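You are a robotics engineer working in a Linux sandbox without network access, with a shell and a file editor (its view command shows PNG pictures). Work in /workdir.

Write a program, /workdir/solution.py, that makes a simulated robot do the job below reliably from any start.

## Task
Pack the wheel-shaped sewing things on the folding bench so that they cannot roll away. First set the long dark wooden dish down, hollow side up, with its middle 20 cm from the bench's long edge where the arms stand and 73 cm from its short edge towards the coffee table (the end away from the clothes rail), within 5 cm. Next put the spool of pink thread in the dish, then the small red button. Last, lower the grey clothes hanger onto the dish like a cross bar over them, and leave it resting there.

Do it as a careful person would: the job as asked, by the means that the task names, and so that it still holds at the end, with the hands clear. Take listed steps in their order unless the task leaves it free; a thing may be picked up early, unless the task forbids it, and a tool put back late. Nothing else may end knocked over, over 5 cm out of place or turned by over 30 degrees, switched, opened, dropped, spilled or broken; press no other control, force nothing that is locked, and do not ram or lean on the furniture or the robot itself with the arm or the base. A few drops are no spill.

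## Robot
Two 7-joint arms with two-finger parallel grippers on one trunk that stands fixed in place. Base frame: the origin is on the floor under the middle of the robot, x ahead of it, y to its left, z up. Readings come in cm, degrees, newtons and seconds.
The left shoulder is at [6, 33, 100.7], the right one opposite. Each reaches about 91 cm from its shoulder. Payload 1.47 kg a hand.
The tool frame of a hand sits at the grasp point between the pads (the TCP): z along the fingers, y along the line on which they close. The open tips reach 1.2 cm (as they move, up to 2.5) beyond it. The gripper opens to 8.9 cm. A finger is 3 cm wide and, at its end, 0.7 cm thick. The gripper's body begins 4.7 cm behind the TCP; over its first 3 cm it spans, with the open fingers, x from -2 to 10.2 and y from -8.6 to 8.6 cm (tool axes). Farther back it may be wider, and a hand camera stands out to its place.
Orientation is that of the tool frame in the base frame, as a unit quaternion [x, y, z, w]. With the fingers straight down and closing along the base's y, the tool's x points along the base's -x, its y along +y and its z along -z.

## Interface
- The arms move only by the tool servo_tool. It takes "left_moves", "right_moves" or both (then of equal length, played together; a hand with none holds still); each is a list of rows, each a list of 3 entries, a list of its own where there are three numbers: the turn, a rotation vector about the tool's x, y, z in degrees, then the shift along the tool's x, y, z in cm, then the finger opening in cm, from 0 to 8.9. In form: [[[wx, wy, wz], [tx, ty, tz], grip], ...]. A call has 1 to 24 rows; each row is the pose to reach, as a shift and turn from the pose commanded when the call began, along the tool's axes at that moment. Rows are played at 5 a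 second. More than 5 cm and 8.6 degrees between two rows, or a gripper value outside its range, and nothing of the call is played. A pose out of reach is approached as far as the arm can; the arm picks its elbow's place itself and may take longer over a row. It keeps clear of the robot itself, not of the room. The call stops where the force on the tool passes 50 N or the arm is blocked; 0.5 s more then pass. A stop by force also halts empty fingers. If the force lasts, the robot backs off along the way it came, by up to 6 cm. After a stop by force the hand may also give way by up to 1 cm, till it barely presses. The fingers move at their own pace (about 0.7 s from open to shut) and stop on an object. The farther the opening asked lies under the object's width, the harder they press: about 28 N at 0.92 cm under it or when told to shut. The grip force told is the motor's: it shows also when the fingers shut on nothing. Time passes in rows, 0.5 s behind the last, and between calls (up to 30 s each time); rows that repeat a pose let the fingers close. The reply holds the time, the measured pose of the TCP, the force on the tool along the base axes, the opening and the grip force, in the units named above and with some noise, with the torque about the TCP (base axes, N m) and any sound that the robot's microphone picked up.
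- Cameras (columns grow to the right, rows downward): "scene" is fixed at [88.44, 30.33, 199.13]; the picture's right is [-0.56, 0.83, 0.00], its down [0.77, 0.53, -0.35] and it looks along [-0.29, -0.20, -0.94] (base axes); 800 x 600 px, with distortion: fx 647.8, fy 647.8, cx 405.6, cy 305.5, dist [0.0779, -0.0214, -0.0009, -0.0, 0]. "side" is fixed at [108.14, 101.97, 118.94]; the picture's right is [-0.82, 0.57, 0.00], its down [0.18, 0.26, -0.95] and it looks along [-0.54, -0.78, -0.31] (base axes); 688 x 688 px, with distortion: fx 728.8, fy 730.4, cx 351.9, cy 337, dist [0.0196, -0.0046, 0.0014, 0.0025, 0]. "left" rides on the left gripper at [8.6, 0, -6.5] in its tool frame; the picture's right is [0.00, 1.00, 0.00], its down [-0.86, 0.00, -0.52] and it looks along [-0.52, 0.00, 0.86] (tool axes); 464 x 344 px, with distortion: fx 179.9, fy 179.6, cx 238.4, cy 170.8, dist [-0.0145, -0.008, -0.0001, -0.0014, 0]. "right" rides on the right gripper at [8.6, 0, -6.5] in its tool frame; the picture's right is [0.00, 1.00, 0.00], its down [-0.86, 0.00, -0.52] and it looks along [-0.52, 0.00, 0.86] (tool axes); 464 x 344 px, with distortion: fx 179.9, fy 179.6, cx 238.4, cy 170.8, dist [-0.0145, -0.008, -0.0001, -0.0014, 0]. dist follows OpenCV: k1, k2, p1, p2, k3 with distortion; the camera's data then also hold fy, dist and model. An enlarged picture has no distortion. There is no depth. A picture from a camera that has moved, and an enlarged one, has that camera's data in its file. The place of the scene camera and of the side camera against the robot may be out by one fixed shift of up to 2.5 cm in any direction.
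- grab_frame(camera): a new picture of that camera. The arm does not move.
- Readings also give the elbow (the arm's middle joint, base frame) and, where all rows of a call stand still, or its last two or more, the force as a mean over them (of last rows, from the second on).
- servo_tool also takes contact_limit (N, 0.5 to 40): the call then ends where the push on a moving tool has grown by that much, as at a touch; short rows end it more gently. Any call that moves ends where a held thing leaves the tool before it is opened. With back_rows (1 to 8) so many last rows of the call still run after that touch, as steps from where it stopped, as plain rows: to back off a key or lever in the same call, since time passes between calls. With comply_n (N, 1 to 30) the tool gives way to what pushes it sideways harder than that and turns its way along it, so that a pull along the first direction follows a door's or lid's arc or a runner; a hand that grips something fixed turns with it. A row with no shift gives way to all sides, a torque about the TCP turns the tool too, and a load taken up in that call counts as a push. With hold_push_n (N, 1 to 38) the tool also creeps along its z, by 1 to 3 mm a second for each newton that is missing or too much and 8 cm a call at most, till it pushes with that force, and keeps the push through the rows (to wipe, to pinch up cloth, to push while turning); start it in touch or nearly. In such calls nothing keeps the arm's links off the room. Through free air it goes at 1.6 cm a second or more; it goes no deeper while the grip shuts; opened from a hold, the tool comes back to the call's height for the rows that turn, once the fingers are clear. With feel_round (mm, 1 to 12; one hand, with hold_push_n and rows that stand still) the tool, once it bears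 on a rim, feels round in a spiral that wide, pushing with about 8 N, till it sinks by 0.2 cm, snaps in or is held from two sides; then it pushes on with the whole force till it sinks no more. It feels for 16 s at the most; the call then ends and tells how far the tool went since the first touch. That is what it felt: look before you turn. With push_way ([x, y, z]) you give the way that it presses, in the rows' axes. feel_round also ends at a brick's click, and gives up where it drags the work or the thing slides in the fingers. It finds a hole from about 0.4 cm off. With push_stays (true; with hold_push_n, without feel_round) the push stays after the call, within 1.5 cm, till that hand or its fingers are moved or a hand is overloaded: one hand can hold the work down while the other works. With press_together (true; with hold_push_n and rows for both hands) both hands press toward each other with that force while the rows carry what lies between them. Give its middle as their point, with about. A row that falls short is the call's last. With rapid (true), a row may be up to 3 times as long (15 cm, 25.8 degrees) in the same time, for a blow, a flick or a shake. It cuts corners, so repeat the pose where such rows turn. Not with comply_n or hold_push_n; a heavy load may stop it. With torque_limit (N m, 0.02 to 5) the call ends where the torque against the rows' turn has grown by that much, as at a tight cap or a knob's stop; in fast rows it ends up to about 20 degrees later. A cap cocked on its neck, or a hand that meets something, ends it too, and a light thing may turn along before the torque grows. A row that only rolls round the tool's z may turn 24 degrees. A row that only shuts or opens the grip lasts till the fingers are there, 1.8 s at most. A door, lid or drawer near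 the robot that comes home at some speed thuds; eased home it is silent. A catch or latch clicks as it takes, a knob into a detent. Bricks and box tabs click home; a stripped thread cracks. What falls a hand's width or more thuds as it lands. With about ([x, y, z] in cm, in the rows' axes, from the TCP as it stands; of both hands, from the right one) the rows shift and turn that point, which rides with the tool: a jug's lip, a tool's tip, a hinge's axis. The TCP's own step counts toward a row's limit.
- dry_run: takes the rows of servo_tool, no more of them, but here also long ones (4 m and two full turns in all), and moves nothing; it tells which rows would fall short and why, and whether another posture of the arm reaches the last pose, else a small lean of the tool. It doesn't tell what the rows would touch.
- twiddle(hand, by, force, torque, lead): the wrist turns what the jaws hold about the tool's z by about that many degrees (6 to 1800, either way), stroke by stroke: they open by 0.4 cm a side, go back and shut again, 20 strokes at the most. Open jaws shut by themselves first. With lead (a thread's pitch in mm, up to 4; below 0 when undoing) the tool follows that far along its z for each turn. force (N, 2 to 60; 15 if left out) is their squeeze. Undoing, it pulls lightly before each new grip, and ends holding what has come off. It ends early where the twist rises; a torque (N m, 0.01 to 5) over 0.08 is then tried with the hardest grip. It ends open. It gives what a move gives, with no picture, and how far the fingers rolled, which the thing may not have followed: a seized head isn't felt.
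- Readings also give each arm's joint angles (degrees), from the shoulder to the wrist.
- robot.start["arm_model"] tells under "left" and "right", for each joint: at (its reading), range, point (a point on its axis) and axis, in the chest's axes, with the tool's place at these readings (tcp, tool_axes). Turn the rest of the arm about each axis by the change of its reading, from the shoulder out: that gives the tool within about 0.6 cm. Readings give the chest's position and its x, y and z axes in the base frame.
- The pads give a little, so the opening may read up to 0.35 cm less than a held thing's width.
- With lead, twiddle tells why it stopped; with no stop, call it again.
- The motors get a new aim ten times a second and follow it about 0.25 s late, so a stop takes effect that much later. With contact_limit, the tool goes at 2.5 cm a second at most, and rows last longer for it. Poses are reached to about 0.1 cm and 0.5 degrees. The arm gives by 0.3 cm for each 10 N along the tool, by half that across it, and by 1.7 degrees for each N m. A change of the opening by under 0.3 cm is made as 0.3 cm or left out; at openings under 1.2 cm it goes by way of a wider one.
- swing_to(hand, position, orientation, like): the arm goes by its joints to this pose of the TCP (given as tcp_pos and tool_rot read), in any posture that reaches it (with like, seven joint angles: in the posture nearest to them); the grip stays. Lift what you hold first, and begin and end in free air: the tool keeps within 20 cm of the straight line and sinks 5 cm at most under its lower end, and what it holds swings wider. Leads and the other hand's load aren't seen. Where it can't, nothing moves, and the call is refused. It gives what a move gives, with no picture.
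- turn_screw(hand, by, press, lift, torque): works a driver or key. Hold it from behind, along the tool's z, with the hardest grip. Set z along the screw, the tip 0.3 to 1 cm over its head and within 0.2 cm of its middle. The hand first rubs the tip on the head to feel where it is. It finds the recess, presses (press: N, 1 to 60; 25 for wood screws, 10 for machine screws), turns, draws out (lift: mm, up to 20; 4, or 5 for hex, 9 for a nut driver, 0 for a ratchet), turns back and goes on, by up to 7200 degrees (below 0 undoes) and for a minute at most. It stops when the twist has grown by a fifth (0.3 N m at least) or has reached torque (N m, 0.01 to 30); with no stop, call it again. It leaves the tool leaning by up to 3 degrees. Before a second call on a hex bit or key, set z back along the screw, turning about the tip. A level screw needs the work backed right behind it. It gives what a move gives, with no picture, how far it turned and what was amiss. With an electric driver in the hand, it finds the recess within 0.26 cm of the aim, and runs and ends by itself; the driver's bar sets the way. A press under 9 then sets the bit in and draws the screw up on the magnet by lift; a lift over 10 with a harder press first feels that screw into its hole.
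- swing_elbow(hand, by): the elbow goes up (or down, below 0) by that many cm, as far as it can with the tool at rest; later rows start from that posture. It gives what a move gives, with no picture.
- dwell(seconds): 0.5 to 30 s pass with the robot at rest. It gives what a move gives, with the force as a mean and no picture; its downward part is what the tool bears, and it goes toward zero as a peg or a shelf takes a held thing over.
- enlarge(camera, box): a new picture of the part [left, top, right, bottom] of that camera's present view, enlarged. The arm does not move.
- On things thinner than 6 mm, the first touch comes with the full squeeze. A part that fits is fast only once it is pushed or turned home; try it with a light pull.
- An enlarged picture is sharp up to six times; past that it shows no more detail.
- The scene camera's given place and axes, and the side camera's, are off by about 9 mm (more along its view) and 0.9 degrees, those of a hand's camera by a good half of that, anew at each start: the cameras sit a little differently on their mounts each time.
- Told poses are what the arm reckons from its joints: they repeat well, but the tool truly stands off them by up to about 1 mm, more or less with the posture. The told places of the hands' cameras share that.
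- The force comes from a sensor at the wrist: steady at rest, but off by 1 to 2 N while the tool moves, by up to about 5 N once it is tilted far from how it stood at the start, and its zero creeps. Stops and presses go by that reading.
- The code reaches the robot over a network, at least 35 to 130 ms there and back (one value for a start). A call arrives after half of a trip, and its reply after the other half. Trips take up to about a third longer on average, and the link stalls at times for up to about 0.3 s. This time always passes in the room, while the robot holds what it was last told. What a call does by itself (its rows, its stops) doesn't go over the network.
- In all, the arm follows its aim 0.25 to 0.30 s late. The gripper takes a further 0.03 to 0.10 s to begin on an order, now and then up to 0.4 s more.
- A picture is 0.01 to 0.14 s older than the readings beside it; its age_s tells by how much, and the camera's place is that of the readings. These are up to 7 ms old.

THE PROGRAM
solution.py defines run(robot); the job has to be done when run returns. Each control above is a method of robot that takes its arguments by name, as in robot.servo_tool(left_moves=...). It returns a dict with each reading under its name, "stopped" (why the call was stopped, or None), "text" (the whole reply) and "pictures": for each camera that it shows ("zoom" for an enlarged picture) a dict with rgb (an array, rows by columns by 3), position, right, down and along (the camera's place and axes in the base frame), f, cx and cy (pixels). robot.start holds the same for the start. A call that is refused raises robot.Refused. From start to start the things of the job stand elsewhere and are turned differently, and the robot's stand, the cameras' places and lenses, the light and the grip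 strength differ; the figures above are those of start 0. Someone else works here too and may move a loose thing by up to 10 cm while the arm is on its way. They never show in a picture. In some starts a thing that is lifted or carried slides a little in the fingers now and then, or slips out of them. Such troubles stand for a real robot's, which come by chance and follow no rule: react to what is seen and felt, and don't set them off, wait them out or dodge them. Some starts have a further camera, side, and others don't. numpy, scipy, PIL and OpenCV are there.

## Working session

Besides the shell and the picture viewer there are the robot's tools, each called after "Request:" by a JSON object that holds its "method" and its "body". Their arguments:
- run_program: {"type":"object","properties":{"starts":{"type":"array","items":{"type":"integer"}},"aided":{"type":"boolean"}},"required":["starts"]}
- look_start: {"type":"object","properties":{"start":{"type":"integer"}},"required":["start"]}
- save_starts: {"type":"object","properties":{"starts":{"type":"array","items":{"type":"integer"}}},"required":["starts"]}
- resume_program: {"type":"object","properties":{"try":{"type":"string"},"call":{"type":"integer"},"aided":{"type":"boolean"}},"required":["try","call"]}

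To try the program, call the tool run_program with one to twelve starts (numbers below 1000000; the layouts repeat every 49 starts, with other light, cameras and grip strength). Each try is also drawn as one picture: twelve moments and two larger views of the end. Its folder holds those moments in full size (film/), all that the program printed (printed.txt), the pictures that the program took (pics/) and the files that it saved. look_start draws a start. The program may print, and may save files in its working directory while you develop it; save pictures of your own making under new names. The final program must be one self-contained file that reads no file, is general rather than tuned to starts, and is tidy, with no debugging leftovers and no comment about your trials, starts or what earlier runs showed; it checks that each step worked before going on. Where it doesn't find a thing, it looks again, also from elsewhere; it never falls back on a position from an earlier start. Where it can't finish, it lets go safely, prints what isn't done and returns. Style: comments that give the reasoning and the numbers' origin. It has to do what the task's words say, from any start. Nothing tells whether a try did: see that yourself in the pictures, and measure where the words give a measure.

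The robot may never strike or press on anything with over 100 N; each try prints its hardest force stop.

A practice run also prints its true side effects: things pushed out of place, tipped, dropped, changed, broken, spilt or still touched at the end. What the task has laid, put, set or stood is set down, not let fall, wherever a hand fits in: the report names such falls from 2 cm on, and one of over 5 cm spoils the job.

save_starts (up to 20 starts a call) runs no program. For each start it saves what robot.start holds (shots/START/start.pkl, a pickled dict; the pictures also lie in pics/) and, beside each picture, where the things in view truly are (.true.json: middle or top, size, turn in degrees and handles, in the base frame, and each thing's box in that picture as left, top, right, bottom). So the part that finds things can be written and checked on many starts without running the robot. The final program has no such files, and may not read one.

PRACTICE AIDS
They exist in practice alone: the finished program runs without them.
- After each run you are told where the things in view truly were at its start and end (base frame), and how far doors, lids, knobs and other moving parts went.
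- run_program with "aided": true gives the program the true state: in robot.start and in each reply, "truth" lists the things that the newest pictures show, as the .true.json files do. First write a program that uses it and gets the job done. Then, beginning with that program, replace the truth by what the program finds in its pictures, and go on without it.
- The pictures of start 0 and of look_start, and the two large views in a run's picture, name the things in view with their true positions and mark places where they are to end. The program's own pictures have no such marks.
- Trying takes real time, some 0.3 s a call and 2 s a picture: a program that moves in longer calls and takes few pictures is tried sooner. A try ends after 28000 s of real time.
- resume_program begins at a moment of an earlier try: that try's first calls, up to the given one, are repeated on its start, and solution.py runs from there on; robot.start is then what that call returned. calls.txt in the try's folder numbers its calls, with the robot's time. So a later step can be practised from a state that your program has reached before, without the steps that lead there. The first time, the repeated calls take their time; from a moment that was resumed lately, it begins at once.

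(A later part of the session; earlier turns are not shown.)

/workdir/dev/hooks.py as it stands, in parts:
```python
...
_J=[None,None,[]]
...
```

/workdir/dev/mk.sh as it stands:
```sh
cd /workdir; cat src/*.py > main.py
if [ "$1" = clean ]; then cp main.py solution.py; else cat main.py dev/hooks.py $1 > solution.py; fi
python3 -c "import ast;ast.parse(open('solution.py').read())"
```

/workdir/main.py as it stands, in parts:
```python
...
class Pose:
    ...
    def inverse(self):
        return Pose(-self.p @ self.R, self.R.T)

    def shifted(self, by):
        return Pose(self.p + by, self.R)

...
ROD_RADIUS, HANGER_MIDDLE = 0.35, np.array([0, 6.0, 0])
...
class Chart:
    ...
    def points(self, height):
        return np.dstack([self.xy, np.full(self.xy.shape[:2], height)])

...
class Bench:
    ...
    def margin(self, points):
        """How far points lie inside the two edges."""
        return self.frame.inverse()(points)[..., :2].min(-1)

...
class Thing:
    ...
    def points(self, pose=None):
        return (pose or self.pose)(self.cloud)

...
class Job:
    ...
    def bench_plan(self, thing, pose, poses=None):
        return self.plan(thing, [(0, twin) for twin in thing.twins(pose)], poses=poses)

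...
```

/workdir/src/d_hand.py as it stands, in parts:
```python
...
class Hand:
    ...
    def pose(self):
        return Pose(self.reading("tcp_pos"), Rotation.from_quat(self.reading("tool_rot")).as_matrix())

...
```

Request:
{"method": "run_program", "body": {"starts": [172,174,176,178,179,180], "aided": true}}

```text
start 172: the program ran to its end; ended at 264 s after 138 calls; force stops 0; side effects: none; picture: runs/027_start172/film.png
truly, at the start (base frame, cm): wooden dish middle [69.1, 40.7, 80.6], turned -81.0 degrees; front of the bench top [65.0, 0.0, 76.0], turned -90.0 degrees; thread spool middle [55.0, -10.3, 78.1], turned -35.0 degrees; button middle [61.0, 2.5, 76.2], turned 122.0 degrees; clothes hanger middle [59.2, -40.0, 76.4], turned -90.0 degrees
truly, at the end (base frame, cm): wooden dish middle [71.9, 7.2, 80.6], turned -88.0 degrees; front of the bench top [65.0, 0.0, 76.0], turned -90.0 degrees; thread spool middle [71.9, 7.0, 80.3], turned -19.0 degrees; button middle [71.7, 4.2, 78.5], turned 173.0 degrees; clothes hanger middle [71.9, 9.8, 81.2], turned -178.0 degrees
D <drop 0.61> [test slip] [test refusal] [test refusal] D S B H => Done

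start 174: the program ran to its end; ended at 327 s after 170 calls; force stops 0; side effects: none; picture: runs/027_start174/film.png
truly, at the start (base frame, cm): wooden dish middle [75.8, 28.8, 80.6], turned -89.0 degrees; front of the bench top [70.0, 0.0, 76.0], turned -90.0 degrees; thread spool middle [74.6, -2.3, 78.1], turned -105.0 degrees; button middle [65.9, 2.9, 76.2], turned 170.0 degrees; clothes hanger middle [64.2, -40.0, 76.4], turned -90.0 degrees
truly, at the end (base frame, cm): wooden dish middle [76.8, 7.5, 80.6], turned -91.0 degrees; front of the bench top [70.0, 0.0, 76.0], turned -90.0 degrees; thread spool middle [76.9, 7.4, 80.3], turned -92.0 degrees; button middle [77.7, 4.1, 78.5], turned -140.0 degrees; clothes hanger middle [76.8, 10.2, 81.2], turned 178.0 degrees
s D <drop 0.59> [test slip] [test refusal] [test refusal] D S [the spool has been moved] S B H => Done

start 176: the program ran to its end; ended at 341 s after 179 calls; force stops 0; side effects: none; picture: runs/027_start176/film.png
truly, at the start (base frame, cm): wooden dish middle [65.0, 43.6, 80.6], turned 91.0 degrees; front of the bench top [70.0, 0.0, 76.0], turned -90.0 degrees; thread spool middle [80.8, 3.5, 78.1], turned 115.0 degrees; button middle [72.5, 7.7, 76.2], turned -31.0 degrees; clothes hanger middle [64.2, -40.0, 76.4], turned -90.0 degrees
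truly, at the end (base frame, cm): wooden dish middle [77.4, 7.2, 80.6], turned 91.0 degrees; front of the bench top [70.0, 0.0, 76.0], turned -90.0 degrees; thread spool middle [77.5, 7.2, 80.3], turned 102.0 degrees; button middle [77.9, 2.4, 78.7], turned 10.0 degrees; clothes hanger middle [77.3, 9.9, 81.2], turned -179.0 degrees
s b D <drop 0.39> [test slip] [test refusal] [test refusal] D S B H => Done

start 178: the program ran to its end; ended at 267 s after 144 calls; force stops 0; side effects: none; picture: runs/027_start178/film.png
truly, at the start (base frame, cm): wooden dish middle [62.8, 20.3, 80.6], turned -96.0 degrees; front of the bench top [65.0, 0.0, 76.0], turned -90.0 degrees; thread spool middle [60.3, -5.0, 78.1], turned 87.0 degrees; button middle [56.2, -7.0, 76.2], turned -41.0 degrees; clothes hanger middle [59.2, -40.0, 76.4], turned -90.0 degrees
truly, at the end (base frame, cm): wooden dish middle [72.5, 7.5, 80.6], turned -88.0 degrees; front of the bench top [65.0, 0.0, 76.0], turned -90.0 degrees; thread spool middle [72.5, 7.5, 80.3], turned 44.0 degrees; button middle [73.5, 5.2, 78.4], turned -35.0 degrees; clothes hanger middle [72.4, 10.4, 81.2], turned -178.0 degrees
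D <drop 0.33> [test slip] [test refusal] [test refusal] D S B H => Done

start 179: the program ran to its end; ended at 340 s after 179 calls; force stops 0; side effects: none; picture: runs/027_start179/film.png
truly, at the start (base frame, cm): wooden dish middle [70.5, 43.5, 80.6], turned -72.0 degrees; front of the bench top [70.0, 0.0, 76.0], turned -90.0 degrees; thread spool middle [78.1, -1.9, 78.1], turned -6.0 degrees; button middle [65.2, 4.9, 76.2], turned 65.0 degrees; clothes hanger middle [64.2, -40.0, 76.4], turned -90.0 degrees
truly, at the end (base frame, cm): wooden dish middle [77.2, 8.2, 80.6], turned -88.0 degrees; front of the bench top [70.0, 0.0, 76.0], turned -90.0 degrees; thread spool middle [77.4, 8.3, 80.3], turned -19.0 degrees; button middle [77.9, 5.8, 78.5], turned 63.0 degrees; clothes hanger middle [77.1, 10.8, 81.2], turned -179.0 degrees
s b D <drop 0.43> [test slip] [test refusal] [test refusal] D S B H => Done

start 180: the program ran to its end; ended at 342 s after 179 calls; force stops 0; side effects: none; picture: runs/027_start180/film.png
truly, at the start (base frame, cm): wooden dish middle [75.9, 32.1, 80.6], turned -95.0 degrees; front of the bench top [70.0, -5.0, 76.0], turned -90.0 degrees; thread spool middle [74.4, -6.4, 78.1], turned 29.0 degrees; button middle [76.6, -1.7, 76.2], turned -46.0 degrees; clothes hanger middle [64.2, -45.0, 76.4], turned -90.0 degrees
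truly, at the end (base frame, cm): wooden dish middle [77.0, 2.6, 80.6], turned -91.0 degrees; front of the bench top [70.0, -5.0, 76.0], turned -90.0 degrees; thread spool middle [77.1, 2.5, 80.3], turned 11.0 degrees; button middle [77.5, -0.2, 78.5], turned 63.0 degrees; clothes hanger middle [77.0, 5.8, 81.2], turned 178.0 degrees
s b D <drop 0.57> [test slip] [test refusal] [test refusal] D S B H => Done
```

```bash
cd /workdir && cat > dev/shift.py <<'E'

# ---- dev only: the dish is at first set 7 cm off; the hanger is at first moved by up to 10 cm
_onm=Job.next_move; _ST={}
def _rng(s): return np.random.default_rng(int(s.link.robot.start['pictures']['left']['rgb'].sum()))
def _nm2(s):
    if 'goal' not in _ST:
        _ST['goal']=s.goal; rng=_rng(s); _ST['off']=rng.random()<0.5
        if _ST['off']: s.goal=s.goal.shifted(7*Y)
        for i in range(30):
            a=rng.uniform(0,2*np.pi); d=rng.uniform(6,10); p=s.hanger.pose.shifted(d*np.array([np.cos(a),np.sin(a),0]))
            pts=s.hanger.points(p)
            if s.bench.margin(p(HANGER_MIDDLE))>5 and s.bench.frame.inverse()(pts)[:,0].max()<25 and cKDTree(pts).query([w.pose.p for w in s.wheels])[0].min()>3 and (plan:=s.bench_plan(s.hanger,p)):
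                _BRIEF.append(f'<hanger by {np.round(p.p-s.hanger.pose.p)[:2]}>'); _J[1]=s.hanger; return s.hanger,plan
    if _ST['off'] and s.button.on_dish and s.goal is not _ST['goal']: s.goal=_ST['goal']; _BRIEF.append('<goal back>')
    return _onm(s)
Job.next_move=_nm2
E
sh dev/mk.sh dev/shift.py
```

```text
(no output)
```

Request:
{"method": "run_program", "body": {"starts": [196,197,198,200,203,205,207,209], "aided": true}}

```text
start 196: the program ran to its end; ended at 649 s after 339 calls; force stops 0; side effects: none; picture: runs/028_start196/film.png
truly, at the start (base frame, cm): wooden dish middle [65.6, 50.9, 80.6], turned -90.0 degrees; front of the bench top [65.0, 0.0, 76.0], turned -90.0 degrees; thread spool middle [69.3, 10.6, 78.1], turned 26.0 degrees; button middle [63.0, 8.0, 76.2], turned 135.0 degrees; clothes hanger middle [59.2, -40.0, 76.4], turned -90.0 degrees
truly, at the end (base frame, cm): wooden dish middle [72.5, 7.9, 80.6], turned -92.0 degrees; front of the bench top [65.0, 0.0, 76.0], turned -90.0 degrees; thread spool middle [72.3, 1.0, 80.1], turned -81.0 degrees; button middle [73.4, 6.0, 78.4], turned 39.0 degrees; clothes hanger middle [72.5, 3.7, 81.9], turned -1.0 degrees
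<hanger by [-5.  2.]> s D S B <goal back> s b [the fingers did not close on the button] b [the fingers did not close on the button] b [the fingers did not close on the button] D S s S H => Done

start 197: the program ran to its end; ended at 519 s after 274 calls; force stops 0; side effects: none; picture: runs/028_start197/film.png
truly, at the start (base frame, cm): wooden dish middle [56.6, 35.8, 80.6], turned -111.0 degrees; front of the bench top [60.0, 5.0, 76.0], turned -90.0 degrees; thread spool middle [57.1, 9.7, 78.1], turned 44.0 degrees; button middle [57.1, 2.9, 76.2], turned -138.0 degrees; clothes hanger middle [54.2, -35.0, 76.4], turned -90.0 degrees
truly, at the end (base frame, cm): wooden dish middle [67.4, 12.3, 80.6], turned -91.0 degrees; front of the bench top [60.0, 5.0, 76.0], turned -90.0 degrees; thread spool middle [67.4, 10.7, 79.4], turned -29.0 degrees; button middle [66.4, 11.2, 78.3], turned -90.0 degrees; clothes hanger middle [67.4, 13.8, 81.1], turned 179.0 degrees; guest towel middle [83.5, -40.8, 76.8], its own corners [[79.7, -22.8, 76.5], [75.8, -51.6, 76.3], [87.1, -58.3, 76.3], [91.3, -29.8, 77.7]], 41% lying open
<hanger by [ 5. -5.]> D [swing_to was refused: it found no way there; nothing moved] D S [the spool has been moved] S B <goal back> s b [the fingers did not close on the button] b [the fingers did not close on the button] b [the fingers did not close on the button] D S H => Done

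start 198: the program ran to its end; ended at 769 s after 413 calls; force stops 0; side effects: none; picture: runs/028_start198/film.png
truly, at the start (base frame, cm): wooden dish middle [56.0, 42.8, 80.6], turned -106.0 degrees; front of the bench top [60.0, -5.0, 76.0], turned -90.0 degrees; thread spool middle [57.4, -4.2, 78.1], turned -44.0 degrees; button middle [50.6, 5.9, 76.2], turned -32.0 degrees; clothes hanger middle [54.2, -45.0, 76.4], turned -90.0 degrees
truly, at the end (base frame, cm): wooden dish middle [67.3, 2.5, 80.6], turned -90.0 degrees; front of the bench top [60.0, -5.0, 76.0], turned -90.0 degrees; thread spool middle [67.3, 1.1, 79.4], turned 1.0 degrees; button middle [68.3, 1.5, 78.3], turned -88.0 degrees; clothes hanger middle [67.4, 3.7, 81.1], turned -180.0 degrees
<hanger by [3. 8.]> D S B <goal back> s b [the fingers did not close on the button] b [the fingers did not close on the button] b [the fingers did not close on the button] D S H h H h H => Done

start 200: the program ran to its end; ended at 670 s after 348 calls; force stops 0; side effects: none; picture: runs/028_start200/film.png
truly, at the start (base frame, cm): wooden dish middle [62.3, 22.8, 80.6], turned 95.0 degrees; front of the bench top [65.0, 0.0, 76.0], turned -90.0 degrees; thread spool middle [69.8, -2.8, 78.1], turned 62.0 degrees; button middle [64.7, -5.1, 76.2], turned -167.0 degrees; clothes hanger middle [59.2, -40.0, 76.4], turned -90.0 degrees
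truly, at the end (base frame, cm): wooden dish middle [72.2, 7.7, 80.6], turned 91.0 degrees; front of the bench top [65.0, 0.0, 76.0], turned -90.0 degrees; thread spool middle [72.2, 7.8, 80.3], turned -48.0 degrees; button middle [72.6, 2.6, 78.7], turned 115.0 degrees; clothes hanger middle [72.2, 10.6, 81.2], turned -179.0 degrees
<hanger by [ 5. -9.]> s b [the fingers did not close on the button] D S B [the thing has left the fingers] B <goal back> s b [the fingers did not close on the button] b [the fingers did not close on the button] b [the fingers did not close on the button] D S [the thing has left the fingers] S h H => Done

start 203: the program ran to its end; ended at 340 s after 177 calls; force stops 0; side effects: none; picture: runs/028_start203/film.png
truly, at the start (base frame, cm): wooden dish middle [75.0, 24.3, 80.6], turned -90.0 degrees; front of the bench top [70.0, 5.0, 76.0], turned -90.0 degrees; thread spool middle [78.6, -5.9, 78.1], turned 134.0 degrees; button middle [60.0, -1.9, 76.2], turned -52.0 degrees; clothes hanger middle [64.2, -35.0, 76.4], turned -90.0 degrees
truly, at the end (base frame, cm): wooden dish middle [77.4, 11.7, 80.6], turned -87.0 degrees; front of the bench top [70.0, 5.0, 76.0], turned -90.0 degrees; thread spool middle [77.4, 11.8, 80.3], turned 102.0 degrees; button middle [78.5, 8.8, 78.5], turned -36.0 degrees; clothes hanger middle [77.2, 14.7, 81.2], turned -177.0 degrees
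<hanger by [ 3. -7.]> s D S B h H => Done

start 205: the program ran to its end; ended at 339 s after 173 calls; force stops 0; side effects: none; picture: runs/028_start205/film.png
truly, at the start (base frame, cm): wooden dish middle [66.7, 30.1, 80.6], turned -99.0 degrees; front of the bench top [60.0, -5.0, 76.0], turned -90.0 degrees; thread spool middle [59.8, -8.4, 78.1], turned 137.0 degrees; button middle [53.0, 19.9, 76.2], turned -90.0 degrees; clothes hanger middle [54.2, -45.0, 76.4], turned -90.0 degrees
truly, at the end (base frame, cm): wooden dish middle [67.6, 2.6, 80.6], turned -87.0 degrees; front of the bench top [60.0, -5.0, 76.0], turned -90.0 degrees; thread spool middle [67.9, 2.5, 80.2], turned 113.0 degrees; button middle [67.8, 0.1, 78.5], turned -113.0 degrees; clothes hanger middle [67.5, 5.3, 81.2], turned -177.0 degrees
<hanger by [ 0. 10.]> s D S [the thing has left the fingers] S B H => Done

start 207: the program ran to its end; ended at 536 s after 273 calls; force stops 0; side effects: none; picture: runs/028_start207/film.png
truly, at the start (base frame, cm): wooden dish middle [59.0, 41.2, 80.6], turned 73.0 degrees; front of the bench top [60.0, -5.0, 76.0], turned -90.0 degrees; thread spool middle [57.3, -7.4, 78.1], turned -92.0 degrees; button middle [71.0, -1.1, 76.2], turned -120.0 degrees; clothes hanger middle [54.2, -45.0, 76.4], turned -90.0 degrees
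truly, at the end (base frame, cm): wooden dish middle [67.4, 2.4, 80.6], turned 87.0 degrees; front of the bench top [60.0, -5.0, 76.0], turned -90.0 degrees; thread spool middle [67.0, -2.6, 80.8], turned -45.0 degrees; button middle [68.2, 1.4, 78.3], turned -14.0 degrees; clothes hanger middle [67.0, -2.0, 81.4], turned -3.0 degrees
<hanger by [  1. -10.]> b D S B <goal back> s b [the fingers did not close on the button] b [the fingers did not close on the button] b [the fingers did not close on the button] D S H => Done

start 209: the program ran to its end; ended at 551 s after 273 calls; force stops 0; side effects: none; picture: runs/028_start209/film.png
truly, at the start (base frame, cm): wooden dish middle [75.0, 37.8, 80.6], turned -90.0 degrees; front of the bench top [70.0, 0.0, 76.0], turned -90.0 degrees; thread spool middle [60.8, -3.6, 78.1], turned 145.0 degrees; button middle [74.3, 0.1, 76.2], turned 66.0 degrees; clothes hanger middle [64.2, -40.0, 76.4], turned -90.0 degrees
truly, at the end (base frame, cm): wooden dish middle [77.2, 6.7, 80.6], turned -87.0 degrees; front of the bench top [70.0, 0.0, 76.0], turned -90.0 degrees; thread spool middle [77.4, 1.8, 80.8], turned -122.0 degrees; button middle [77.9, 6.7, 78.3], turned 97.0 degrees; clothes hanger middle [77.4, 2.4, 81.3], turned 3.0 degrees
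<hanger by [-4.  6.]> b D S B <goal back> s b [the fingers did not close on the button] b [the fingers did not close on the button] b [the fingers did not close on the button] D S H => Done
```

```bash
cd /workdir && ls && sh dev/mk.sh clean && wc -l solution.py && awk 'length>120' solution.py | head && cat src/a_geometry.py src/b_vision.py
```

```text
dev
main.py
pics
runs
shots
solution.py
src
src_bak1
start0
1550 solution.py
"""Set the wooden dish at its place, put spool and button in, lay the hanger across.

The program works in rounds: it looks the bench over with the two hand cameras, does the
first step that the pictures show to be still open, and looks again. So a slip, or a thing
that somebody has moved, only leads to that step being done anew.

Units are cm, degrees and newtons, in the robot's base frame unless said otherwise.
"""
import copy
from collections import namedtuple

import cv2
import numpy as np
from scipy import ndimage
from scipy.optimize import least_squares, minimize
from scipy.spatial import cKDTree
from scipy.spatial.transform import Rotation

# The task's measures for the dish's middle.
FROM_LONG_EDGE, FROM_SHORT_EDGE, TOLERANCE = 20.0, 73.0, 5.0

X, Y, UP = np.eye(3)


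class Setback(Exception):
    """A step went wrong in a way that a fresh look and another go may mend."""


class DeadEnd(Exception):
    """The job cannot be carried on."""


# ------------------------------------------------------------------ geometry

def unit(v):
    return v / np.linalg.norm(v, axis=-1, keepdims=True)


def turn(rotation_vector):
    return Rotation.from_rotvec(rotation_vector, degrees=True).as_matrix()


def rotation_vector(matrix):
    return Rotation.from_matrix(matrix).as_rotvec(degrees=True)


def heading(v):
    return np.degrees(np.arctan2(v[1], v[0]))


def angle_between(a, b):
    return np.degrees(np.arccos(np.clip(unit(a) @ unit(b), -1, 1)))


def ramp(value, low, high):
    """0 at `low`, 1 at `high`, straight in between."""
    return np.clip((value - low) / (high - low), 0, 1)


class Pose:
    """A frame with origin p and axes R. Calling it takes points out of that frame."""

    def __init__(self, p=(0, 0, 0), R=np.eye(3)):
        self.p, self.R = np.array(p, float), R

    def __call__(self, points):
        return np.asarray(points) @ self.R.T + self.p

    def __matmul__(self, other):
        return Pose(self(other.p), self.R @ other.R)

    def inverse(self):
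        return Pose(-self.p @ self.R, self.R.T)

    def shifted(self, by):
        return Pose(self.p + by, self.R)

    def nudged(self, by):
        """Shifted by by[:3] and turned by by[3:] about its own origin."""
        return Pose(self.p + by[:3], turn(by[3:]) @ self.R)

    def toward(self, other, share):
        return self.nudged(share * np.r_[other.p - self.p, rotation_vector(other.R @ self.R.T)])

    def apart(self, other):
        """Distance and angle to another pose."""
        return np.linalg.norm(other.p - self.p), np.linalg.norm(rotation_vector(other.R @ self.R.T))


def level(p, yaw=0.0):
    return Pose(p, turn(yaw * UP))


def pointing_down(yaw, tilt):
    """Tool axes with the camera's side toward `yaw` and the fingers leaning that way by `tilt`."""
    return turn(yaw * UP) @ turn(-tilt * Y) @ turn(180 * X)


# Points on a thing's edges or rods, and the way the edge runs at each. Seen in a picture,
# an edge runs with its dark side on the right.
Outline = namedtuple("Outline", "points tangents")


def outline(lines, spacing):
    points, tangents = [], []
    for line in lines:
        for a, b in zip(np.array(line[:-1], float), np.array(line[1:], float)):
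            n = max(1, round(np.linalg.norm(b - a) / spacing))
            points += [a + (b - a) * (i + 0.5) / n for i in range(n)]
            tangents += [unit(b - a)] * n
    return Outline(np.array(points), np.array(tangents))


# ------------------------------------------------------------------ shapes

FULL_OPEN = 8.9
FINGER_HALF_WIDTH = 1.5


def tip_reach(width):
    """How far the fingertips stand beyond the TCP, as gauged against a flat top."""
    return np.interp(width, [0, 2, 3, 4, 5, 7, FULL_OPEN], [2.4, 2.46, 2.42, 2.34, 2.19, 1.8, 1.13])


def hand_boxes(width):
    """Boxes (low corner, high corner) round the +y half of a hand, in the tool frame."""
    tip, pad = tip_reach(width), width / 2
    return np.array([
        [[-1.5, pad, tip - 1.7], [1.5, pad + 0.8, tip]],              # fingertip
        [[-1.5, pad, tip - 4.0], [1.5, pad + 1.4, tip - 1.7]],        # finger
        [[-1.8, pad - 0.3, tip - 5.8], [1.8, pad + 3.0, tip - 4.0]],  # knuckle
        [[-2.0, 0.0, -8.0], [2.0, pad + 4.5, tip - 5.8]],             # linkage
        [[-4.0, 0.0, -25.0], [4.0, 6.5, -6.5]],                       # body
        [[0.0, 0.0, -12.0], [10.4, 2.5, -4.6]],                       # camera on its stalk
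    ])


def corners(box):
    return np.stack(np.meshgrid(*box.T), -1).reshape(-1, 3)


def hand_gap(tool, boxes, points):
    """The least distance from the hand's boxes to the points."""
    local = tool.inverse()(points)[:, None]
    local[..., 1] = abs(local[..., 1])
    outside = np.maximum(np.maximum(boxes[:, 0] - local, local - boxes[:, 1]), 0)
    return np.sqrt((outside ** 2).sum(-1).min(initial=np.inf))


def finger_outline():
    """The edges of the wide-open fingers that the hand's own camera sees against the room."""
    pad, tip = 4.44, 1.13
    lines = np.array([
        [(1.5, pad + 0.25, tip), (1.5, pad + 0.65, tip)],   # end
        [(1.5, pad + 0.78, 0.9), (1.5, pad + 0.78, -0.2)],  # back, thin part
        [(1.5, pad + 0.88, -0.8), (1.5, pad + 0.88, -2.4)],  # back, thick part
        [(-1.1, pad, 1.09), (1.1, pad, 1.09)],              # pad, lower edge
        [(-1.38, pad, -3.0), (-1.38, pad, 0.6)],            # pad, far edge
    ])
    return outline(list(lines) + list(lines[:, ::-1] * [1, -1, 1]), 0.2)


# The dish's frame has its origin on the bench under its middle and x along its length.
# It is 43 by 12.4 cm and 9.3 cm high at its ends; the curves below are fitted to its rim
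# and floor. It stands on two skids that lie 5 cm to either side of the middle.
DISH_HALF_LENGTH, DISH_WALL = 21.45, 0.5


def dish_half_width(x):
    t = np.minimum((x / DISH_HALF_LENGTH) ** 2, 1)
    return 6.14 - 2.27 * t - 1.24 * t ** 2


def dish_inside(x, y):
    """Height of the dish's inner face over the bench."""
    t = np.minimum((x / DISH_HALF_LENGTH) ** 2, 1)
    floor, rim = 2.1 + 7.5 * t - 1.4 * t ** 2, 3.95 + 6.5 * t - 1.15 * t ** 2
    return floor + (rim - floor) * np.minimum((y / dish_half_width(x)) ** 2, 1)


def dish_points(along, across):
    """Points of the inner face, given as shares (-1 to 1) of half length and half width."""
    along, across = np.broadcast_arrays(along, across)
    x = along.ravel() * DISH_HALF_LENGTH
    y = across.ravel() * dish_half_width(x)
    return np.c_[x, y, dish_inside(x, y)]


def dish_outline():
    # The edge seen against the bench is the middle of the wall's thickness.
    half = np.r_[dish_points(np.linspace(-1, 1, 31), 1), dish_points(1, np.linspace(0.8, -1, 7))]
    half -= DISH_WALL / 2 * UP
    return outline([half, half * [-1, -1, 1]], 1.0)


def dish_cloud():
    face = dish_points(np.linspace(-1, 1, 37)[:, None], np.linspace(-1, 1, 11))
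    skids = [(x, y, 0.0) for x in (-5, 5) for y in np.arange(-4, 4.1)]
    return np.r_[face, skids]


# The hanger's frame has its origin in the middle of its straight bar, x along that bar and
# y toward the hook. It is 43 by 22.2 cm, of rod 0.7 cm thick; these are the rod's bends.
ROD_RADIUS, HANGER_MIDDLE = 0.35, np.array([0, 6.0, 0])
HANGER_HALF = np.array([(0, 0, 0), (19.5, 0, 0), (20.6, 0.55, 0), (21.15, 1.6, 0), (20.85, 2.7, 0),
                        (20.0, 3.3, 0), (3.6, 11.9, 0), (0, 13.0, 0)])
HANGER_HOOK = [(0, 13, 0), (0, 15.6, 0), (-2, 17.8, 0), (-2.45, 19.1, 0), (-2.1, 20.4, 0), (-1, 21.3, 0),
               (1, 21.3, 0), (2.1, 20.4, 0), (2.5, 18.6, 0)]

# Spool (2.8 by 4.3 cm) and button (2.2 by 0.4 cm) as stacks of discs about their middle:
# radius, bottom, top, and whether the disc is white rather than of the thing's own colour.
SPOOL_DISCS = [(1.4, -2.15, -1.8, True), (1.22, -1.8, 1.8, False), (1.4, 1.8, 2.15, True)]
BUTTON_DISCS = [(1.08, -0.2, 0.2, False)]
CIRCLE = np.array([turn(a * UP) @ X for a in range(0, 360, 20)])

FINGERS, DISH_RIM = finger_outline(), dish_outline()
HANGER_RODS = outline([HANGER_HALF, HANGER_HALF * [-1, 1, 1], HANGER_HOOK], 1.0)


# ------------------------------------------------------------------ seeing

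class View:
    """A hand camera's picture, with the hand's pose and the maps drawn from its colours."""

    def __init__(self, picture, tool, width):
        self.rgb, self.tool, self.width = picture["rgb"].astype(np.float32), tool, width
        axes = np.c_[picture["right"], picture["down"], picture["along"]]
        self.told = self.camera = Pose(picture["position"], Rotation.from_matrix(axes).as_matrix())
        self.focal = np.array([picture["f"], picture.get("fy", picture["f"])])
        self.centre = np.array([picture["cx"], picture["cy"]])
        self.distortion = np.array(picture.get("dist", np.zeros(5)), float)
        self.maps = {}

    def develop(self, mount, wood):
        """Correct the camera's pose by `mount` and sort the colours against that of the wood.

        Divided by the bench's colour, the wood is (1, 1, 1) under any light or colour cast.
        Red over green is then about 3 for the button, 1.6 for the thread and under 1 for
        anything white or grey; blue over green is 1.1 for the button and 1.4 for the thread.
        The dish is a quarter as bright as the wood, a shadow on the wood half as bright.
        """
        self.camera = self.tool @ mount @ self.tool.inverse() @ self.told
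        r, g, b = cv2.split(cv2.GaussianBlur(self.rgb, (0, 0), 0.7) / np.float32(wood))
        # The added constants keep the grain of dark places from counting as colour.
        rosy, bluish = (r - g) / (r + g + 0.3), (b - g) / (b + g + 0.15)
        # A coloured patch ends at half its own peak, so that glare does not change its size.
        peak = np.maximum(cv2.dilate(rosy, np.ones((5, 5), np.uint8)), 0.01)
        coloured = ramp(rosy / peak, 0.35, 0.65) * ramp(peak, 0.07, 0.12)
        # The dish is faintly red, so in the dark only the button's strong red counts.
        coloured *= np.maximum(ramp(r, 0.25, 0.35), ramp(peak, 0.16, 0.22))
        deep_red = ramp(peak - np.maximum(bluish, 0), 0.12, 0.24)
        self.maps = {
            "light": r,
            "dark": ramp(r, 0.55, 0.35),
            "grey": b - r,
            "bluish": bluish,
            "wood": ramp(abs(bluish), 0.09, 0.05) * ramp(abs(rosy), 0.09, 0.05) * ramp(r, 0.35, 0.45),
            "red": coloured * (0.7 + 0.3 * deep_red),
            "pink": coloured * (1 - 0.6 * deep_red),
            "white": ramp(rosy, 0.05, 0.0) * ramp(bluish, 0.05, 0.1) * ramp(g, 0.4, 0.55),
        }
        fingers = [self.tool(corners(box) * [1, side, 1]) for box in hand_boxes(self.width)[:4] for side in (1, -1)]
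        self.maps = self.without(fingers).maps
        return self

    def without(self, bodies):
        """A copy that is blind where the bodies, each a set of points, show."""
        hidden = np.zeros(self.rgb.shape[:2], np.uint8)
        for points in bodies:
            cv2.fillConvexPoly(hidden, cv2.convexHull(np.int32(np.rint(self.project(points, limit=np.inf)))), 1)
        hidden = cv2.dilate(hidden, np.ones((5, 5), np.uint8)) > 0
        view = copy.copy(self)
        view.maps = {name: np.where(hidden, np.nan, values) for name, values in self.maps.items()}
        return view

    def project(self, points, limit=3.5):
        """Pixels of points; far off the picture where the lens model no longer holds."""
        local = self.camera.inverse()(points)
        x, y = (local[..., i] / np.maximum(local[..., 2], 0.5) for i in (0, 1))
        rr = x * x + y * y
        k1, k2, p1, p2, k3 = self.distortion
        capped = np.minimum(rr, 3.5)
        radial = 1 + capped * (k1 + capped * (k2 + capped * k3))
        pixels = np.stack([x * radial + 2 * p1 * x * y + p2 * (rr + 2 * x * x),
                           y * radial + 2 * p2 * x * y + p1 * (rr + 2 * y * y)], -1)
        return np.where((rr < limit)[..., None], pixels * self.focal + self.centre, -1e3)

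    def hit(self, pixel, height):
        """Where the ray through a pixel comes down to a height."""
        matrix = np.r_[np.c_[np.diag(self.focal), self.centre], [UP]]
        ray = self.camera.R @ np.r_[cv2.undistortPoints(np.array([[pixel]], float), matrix, self.distortion).ravel(), 1]
        return self.camera.p + ray * (height - self.camera.p[2]) / min(ray[2], -0.01)

    def scale(self, points):
        """Pixels to the cm at these points."""
        return self.focal[0] / np.maximum(self.camera.inverse()(points)[..., 2], 1)

    def read(self, name, pixels):
        """A map's values at pixels; NaN off the picture and behind the fingers."""
        return ndimage.map_coordinates(self.maps[name], [pixels[..., 1], pixels[..., 0]], order=1, cval=np.nan)

    def normals(self, pose, shape):
        """Pixels of an outline, and the way from its dark to its light side at each."""
        pixels = self.project(pose(shape.points))
        along = self.project(pose(shape.points + 0.05 * shape.tangents)) - pixels + 1e-9
        return pixels, unit(np.c_[along[:, 1], -along[:, 0]])

    def seek(self, pose, shape, reach, rod):
        """Look up to `reach` cm to both sides of an outline for the edge or rod it stands for.

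        Gives the pixels found, their normals, which points are in sight and which were found.
        """
        pixels, normals = self.normals(pose, shape)
        scale = self.scale(pose(shape.points))[:, None]
        steps = np.linspace(-1, 1, 41)
        offsets = steps * np.maximum(reach * scale, 1.5)

        def profile(name, aside):
            return self.read(name, pixels[:, None] + (offsets + aside)[..., None] * normals[:, None])

        if rod:
            wide = ROD_RADIUS * scale
            middle = (profile("grey", -0.5 * wide) + profile("grey", 0.5 * wide)) / 2
            response = middle - np.maximum(profile("grey", -1.5 * wide - 1.5), profile("grey", 1.5 * wide + 1.5))
        else:
            inner = profile("light", -1.2)
            response = (profile("light", 1.2) - inner) * ramp(inner, 0.85, 0.6)
        in_sight = ~np.isnan(response[:, len(steps) // 2])
        response = np.nan_to_num(response) * (1 - 0.25 * steps ** 2)  # of two alike, take the nearer
        best, each = response.argmax(1), np.arange(len(pixels))
        found = in_sight & (response[each, best] > 0.06) & (abs(steps[best]) < 1)
        return pixels + offsets[each, best, None] * normals, normals, in_sight, found


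def snap(views, pose, shape, freedom, reaches, rod=False):
    """Pull an outline onto the pictures; gives its pose and the share of it that was met.

    `freedom` is how far each of three shifts and three turns may be expected to be off.
    """
    freedom, x = np.array(freedom, float), np.zeros(6)
    for reach in reaches:
        sought = [view.seek(pose.nudged(x * freedom), shape, reach, rod) for view in views]

        def misses(x):
            points = pose.nudged(x * freedom)(shape.points)
            return np.concatenate([((view.project(points) - pixels) * normals).sum(1)[found] / view.scale(points)[found]
                                   for view, (pixels, normals, _, found) in zip(views, sought)])

        x = least_squares(lambda x: np.r_[misses(x) / (0.25 * reach), 0.5 * x], x, loss="cauchy", max_nfev=25).x
    in_sight = sum(entry[2].sum() for entry in sought)
    return pose.nudged(x * freedom), (abs(misses(x)) < 0.6 * reaches[-1]).sum() / max(in_sight, 30)


def wood_colour(views):
    """The bench is the warmest large patch in sight: far more red than blue."""
    pixels = np.concatenate([view.rgb[::3, ::3].reshape(-1, 3) for view in views])
    warmth = pixels[:, 0] - pixels[:, 2]
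    return np.median(pixels[warmth > 0.75 * np.percentile(warmth, 92)], axis=0)


def camera_mount(views, wood):
    """How the camera sits off its told place, from where the open fingers show in its pictures.

    Only the fingers stay dark in every picture. They fix the camera's shift and its roll;
    what is left of its pitch and yaw matters little for things that are near the fingers.
    """
    first = views[0]
    brightest = np.max([cv2.GaussianBlur(view.rgb[..., 0], (0, 0), 0.7) for view in views], axis=0) / wood[0]
    first.camera, first.maps = first.tool.inverse() @ first.told, {"light": brightest}
    normals = first.normals(Pose(), FINGERS)[1]
    grid = np.arange(-2.1, 2.11, 0.15)  # some four times the mount's stated error
    shifts = np.stack(np.meshgrid(grid, grid, grid), -1).reshape(-1, 3)
    pixels = first.project(FINGERS.points + shifts[:, None])
    outer, inner = (np.log(np.clip(first.read("light", pixels + 2.5 * way * normals), 0.1, 0.7)) for way in (1, -1))
    shift = shifts[np.nan_to_num(outer - inner).mean(1).argmax()]
    # In the camera's own axes the roll is the turn about z.
    camera = first.camera
    first.camera = Pose()
    fingers, met = snap([first], camera.inverse() @ Pose(shift), FINGERS, (0.5, 0.5, 0.5, 0, 0, 1), (0.25, 0.15, 0.1))
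    if met < 0.4:
        raise DeadEnd("a hand camera does not show its own fingers")
    return (camera @ fingers).inverse()


class Chart:
    """A grid over the ground that the arms can reach, for maps as seen from straight above."""

    CELL = 0.5

    def __init__(self, cell=CELL):
        self.cell = cell
        self.xy = np.stack(np.meshgrid(np.arange(30, 105, cell), np.arange(-95, 95, cell), indexing="ij"), -1)

    def points(self, height):
        return np.dstack([self.xy, np.full(self.xy.shape[:2], height)])

    def layers(self, views, name, height):
        return np.array([view.read(name, view.project(self.points(height))) for view in views], np.float32)

    def merged(self, views, name, height):
        layers = self.layers(views, name, height)
        return np.nansum(layers, 0) / np.maximum(np.isfinite(layers).sum(0, dtype=np.float32), 1)

    def sweep(self, stencils, yaws, allowed=True):
        """The highest sum of the stencils (map, points, weights), with its place and yaw."""
        best = (-np.inf, None, None)
        half = int(max(np.linalg.norm(points, axis=1).max() for _, points, _ in stencils) / self.cell) + 1
        for yaw in yaws:
            total = 0
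            for values, points, weights in stencils:
                kernel = np.zeros((2 * half + 1,) * 2, np.float32)
                cells = np.rint(level((0, 0, 0), yaw)(points)[:, :2] / self.cell).astype(int) + half
                np.add.at(kernel, tuple(cells.T), weights)
                total = total + cv2.filter2D(values, -1, kernel, borderType=cv2.BORDER_CONSTANT)
            cell = np.unravel_index(np.where(allowed, total, -np.inf).argmax(), total.shape)
            if total[cell] > best[0]:
                best = (total[cell], self.xy[cell], yaw)
        return best


CHART = Chart()


def bench_height(views):
    """The height at which the pictures, laid onto a level plane, agree best with each other."""
    chart = Chart(1.0)

    def agreement(height):
        layers = chart.layers(views, "wood", height)
        detail = layers - ndimage.uniform_filter(np.nan_to_num(layers), (1, 7, 7))
        whole = ndimage.minimum_filter(np.isfinite(layers), (1, 7, 7))
        detail = np.where(whole, detail, 0).reshape(len(views), -1)
        products = detail @ detail.T
        return (products.sum() - products.trace()) / (products.trace() + 1e-6)

    rough = max(np.arange(55, 98, 1.5), key=agreement)  # from a low table to the arms' shoulders
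    return max(rough + np.arange(-1.5, 1.6, 0.25), key=agreement)


class Bench:
    """The bench top: a frame at the corner that the task measures from, and its bare wood.

    The arms stand at the long edge, which has the clothes rail to their left; so the short
    edge toward the coffee table is the one to their right.
    """

    def __init__(self, views, height):
        edge, contrast = self.long_edge(views, height)
        end, step = self.short_edge(views, edge)
        self.frame, self.height, self.plain = edge @ Pose(end * Y), height, contrast > 0.25 and step > 0.026
        self.on_top = self.margin(CHART.points(height)) > 0
        self.note_bare_wood(views)

    @staticmethod
    def long_edge(views, height):
        """The step up to the wood from the darker or bluer carpet, along a metre before the robot."""
        light, bluish, wood = (CHART.merged(views, name, height) for name in ("light", "bluish", "wood"))
        top = ramp(light, 0.5, 0.9) * ramp(bluish, 0.07, 0.02) * wood
        points = np.array([(x, y, 0) for x in (0, 0.5, 1, -0.5, -1, -1.5) for y in range(-50, 51)])
        weights = np.where(points[:, 0] < 0, -2, 2) / len(points)
        contrast, xy, yaw = CHART.sweep([(top, points, weights)], np.arange(-10, 10.1, 0.5), CHART.xy[..., 1] == 0)
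        return level(np.r_[xy[0] - CHART.cell / 2, 0, height], yaw), contrast

    @staticmethod
    def short_edge(views, edge):
        """How far along the long edge the wood ends, and the step in colour there.

        Beyond that end the carpet can be as bright as the wood, but it is at least 0.04 bluer.
        The light's own hue drifts along the bench, so the wood's is taken from the stretch
        before. Only the front 24 cm are looked at, for laundry lies behind them.
        """
        along = np.arange(0, -110, -0.25)
        strip = edge(np.stack(np.meshgrid(np.arange(2, 24, 0.5), along, [0.0]), -1).reshape(len(along), -1, 3))
        seen = np.ma.masked_invalid(np.hstack([view.read("bluish", view.project(strip)) for view in views]))
        colour = np.ma.median(seen, axis=1)
        colour = (colour - np.ma.median(colour[abs(along + 40) < 20])).filled(0.025)
        end = np.cumsum(np.clip(0.025 - colour, -0.02, 0.02)).argmax()
        before, beyond = colour[max(end - 24, 0):end + 1], colour[end:end + 24]
        return along[end], np.median(beyond) - max(np.median(before), 0)

    def margin(self, points):
        """How far points lie inside the two edges."""
        return self.frame.inverse()(points)[..., :2].min(-1)

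    def is_covered(self, point):
        """Whether something broad lies within 2 cm, a finger's reach from its middle."""
        return self.covered[np.linalg.norm(CHART.xy - point[:2], axis=-1) < 2].any()

    def note_bare_wood(self, views):
        # A spot is bare if any camera sees wood there: the others may see glare or be blocked.
        bare = np.nan_to_num(CHART.layers(views, "wood", self.height)).max(0) > 0.4
        self.room = ndimage.distance_transform_edt(ndimage.median_filter(bare, 3) & self.on_top) * CHART.cell
        # What is wider than 4 cm is laundry or the dish, not one of the small or thin things.
        self.covered = ndimage.binary_opening(~bare, np.ones((9, 9))) & self.on_top


def sweep_for_dish(views, bench):
    """A dark boat shape with lighter ground round it; its rim lies at several heights."""
    outward = np.cross(UP, DISH_RIM.tangents)
    stencils = []
    for low, high in ((0, 5), (5, 7.5), (7.5, 10)):
        band = (DISH_RIM.points[:, 2] > low) & (DISH_RIM.points[:, 2] <= high)
        rim, out = DISH_RIM.points[band], 1.5 * outward[band]
        dark = CHART.merged(views, "dark", bench.height + rim[:, 2].mean())
        stencils.append((dark, np.r_[rim - out, rim + out], np.repeat([1.0, -0.7], len(rim))))
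    _, xy, yaw = CHART.sweep(stencils, range(0, 180, 3), bench.on_top)
    return level(np.r_[xy, bench.height], yaw)


def sweep_for_hanger(views, bench, height):
    """Thin grey lines in the hanger's shape."""
    rods = cv2.morphologyEx(CHART.merged(views, "grey", height), cv2.MORPH_TOPHAT, np.ones((5, 5), np.uint8))
    rods = cv2.GaussianBlur(np.minimum(rods, 0.15), (0, 0), 1.2)
    _, xy, yaw = CHART.sweep([(rods, HANGER_RODS.points - HANGER_MIDDLE, 1.0)], range(0, 360, 3), bench.on_top)
    return level(np.r_[xy, height], yaw) @ Pose(-HANGER_MIDDLE)


class Patch:
    """A small square of a view round a spot, in which a drawn thing is held against the picture."""

    SIZE, SPAN = 72, 10.0  # pixels, and the cm they cover: over twice the spool's length

    def __init__(self, view, point, colour):
        self.view, self.zoom = view, self.SIZE / self.SPAN / view.scale(point)
        self.origin = view.project(point) - self.SIZE / 2 / self.zoom
        pixels = self.origin + np.dstack(np.meshgrid(*[np.arange(self.SIZE)] * 2)) / self.zoom
        coloured, white = view.read(colour, pixels), view.read("white", pixels)
        self.in_sight = np.isfinite(coloured)
        self.coloured, self.white = np.nan_to_num(coloured), np.nan_to_num(white)
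        # Glare, carpet and cloth are white too; only what stands out from the square counts.
        self.white = np.maximum(self.white - self.white.sum() / max(self.in_sight.sum(), 1), 0)

    def match(self, pose, discs):
        """Near 1 where the discs, drawn from far to near, cover just their own colours.

        What lies behind the fingers or off the square does not count against it, up to 40 % of the whole.
        """
        canvas, whole = np.zeros((self.SIZE, self.SIZE, 3), np.uint8), []
        eye = pose.inverse()(self.view.camera.p)[2]
        for radius, low, high, white in sorted(discs, key=lambda disc: -abs(disc[1] + disc[2] - 2 * eye)):
            rims = pose(np.r_[radius * CIRCLE + low * UP, radius * CIRCLE + high * UP])
            whole.append(np.clip((self.view.project(rims) - self.origin) * self.zoom, -500, 500))
            cv2.fillConvexPoly(canvas, cv2.convexHull(np.int32(16 * whole[-1])),
                               (0, 255, 0) if white else (255, 0, 0), cv2.LINE_AA, 4)
        area = cv2.contourArea(cv2.convexHull(np.float32(np.concatenate(whole))))
        coloured, white = (canvas[..., i] / 255 * self.in_sight for i in (0, 1))
        met = (coloured * self.coloured + white * self.white).sum()
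        unexplained = (self.coloured * (1 - coloured)).sum()
        return met / max(coloured.sum() + white.sum() + unexplained, 0.6 * area, 1)


def blobs(view, colour):
    """The middles of the four largest patches of a colour, as pixels."""
    _, _, stats, centres = cv2.connectedComponentsWithStats(np.uint8(view.maps[colour] > 0.5))
    areas = stats[1:, cv2.CC_STAT_AREA]
    return [centres[1 + i] for i in np.argsort(-areas)[:4] if areas[i] >= 4]


def climb(score, steps):
    """The arguments near zero at which a score is highest, and that score."""
    simplex = np.r_[[np.zeros(len(steps))], np.eye(len(steps))]
    result = minimize(lambda x: -score(x * steps), simplex[0], method="Nelder-Mead",
                      options={"initial_simplex": simplex, "xatol": 0.04, "fatol": 0.003, "maxfev": 120})
    return result.x * steps, -result.fun
```

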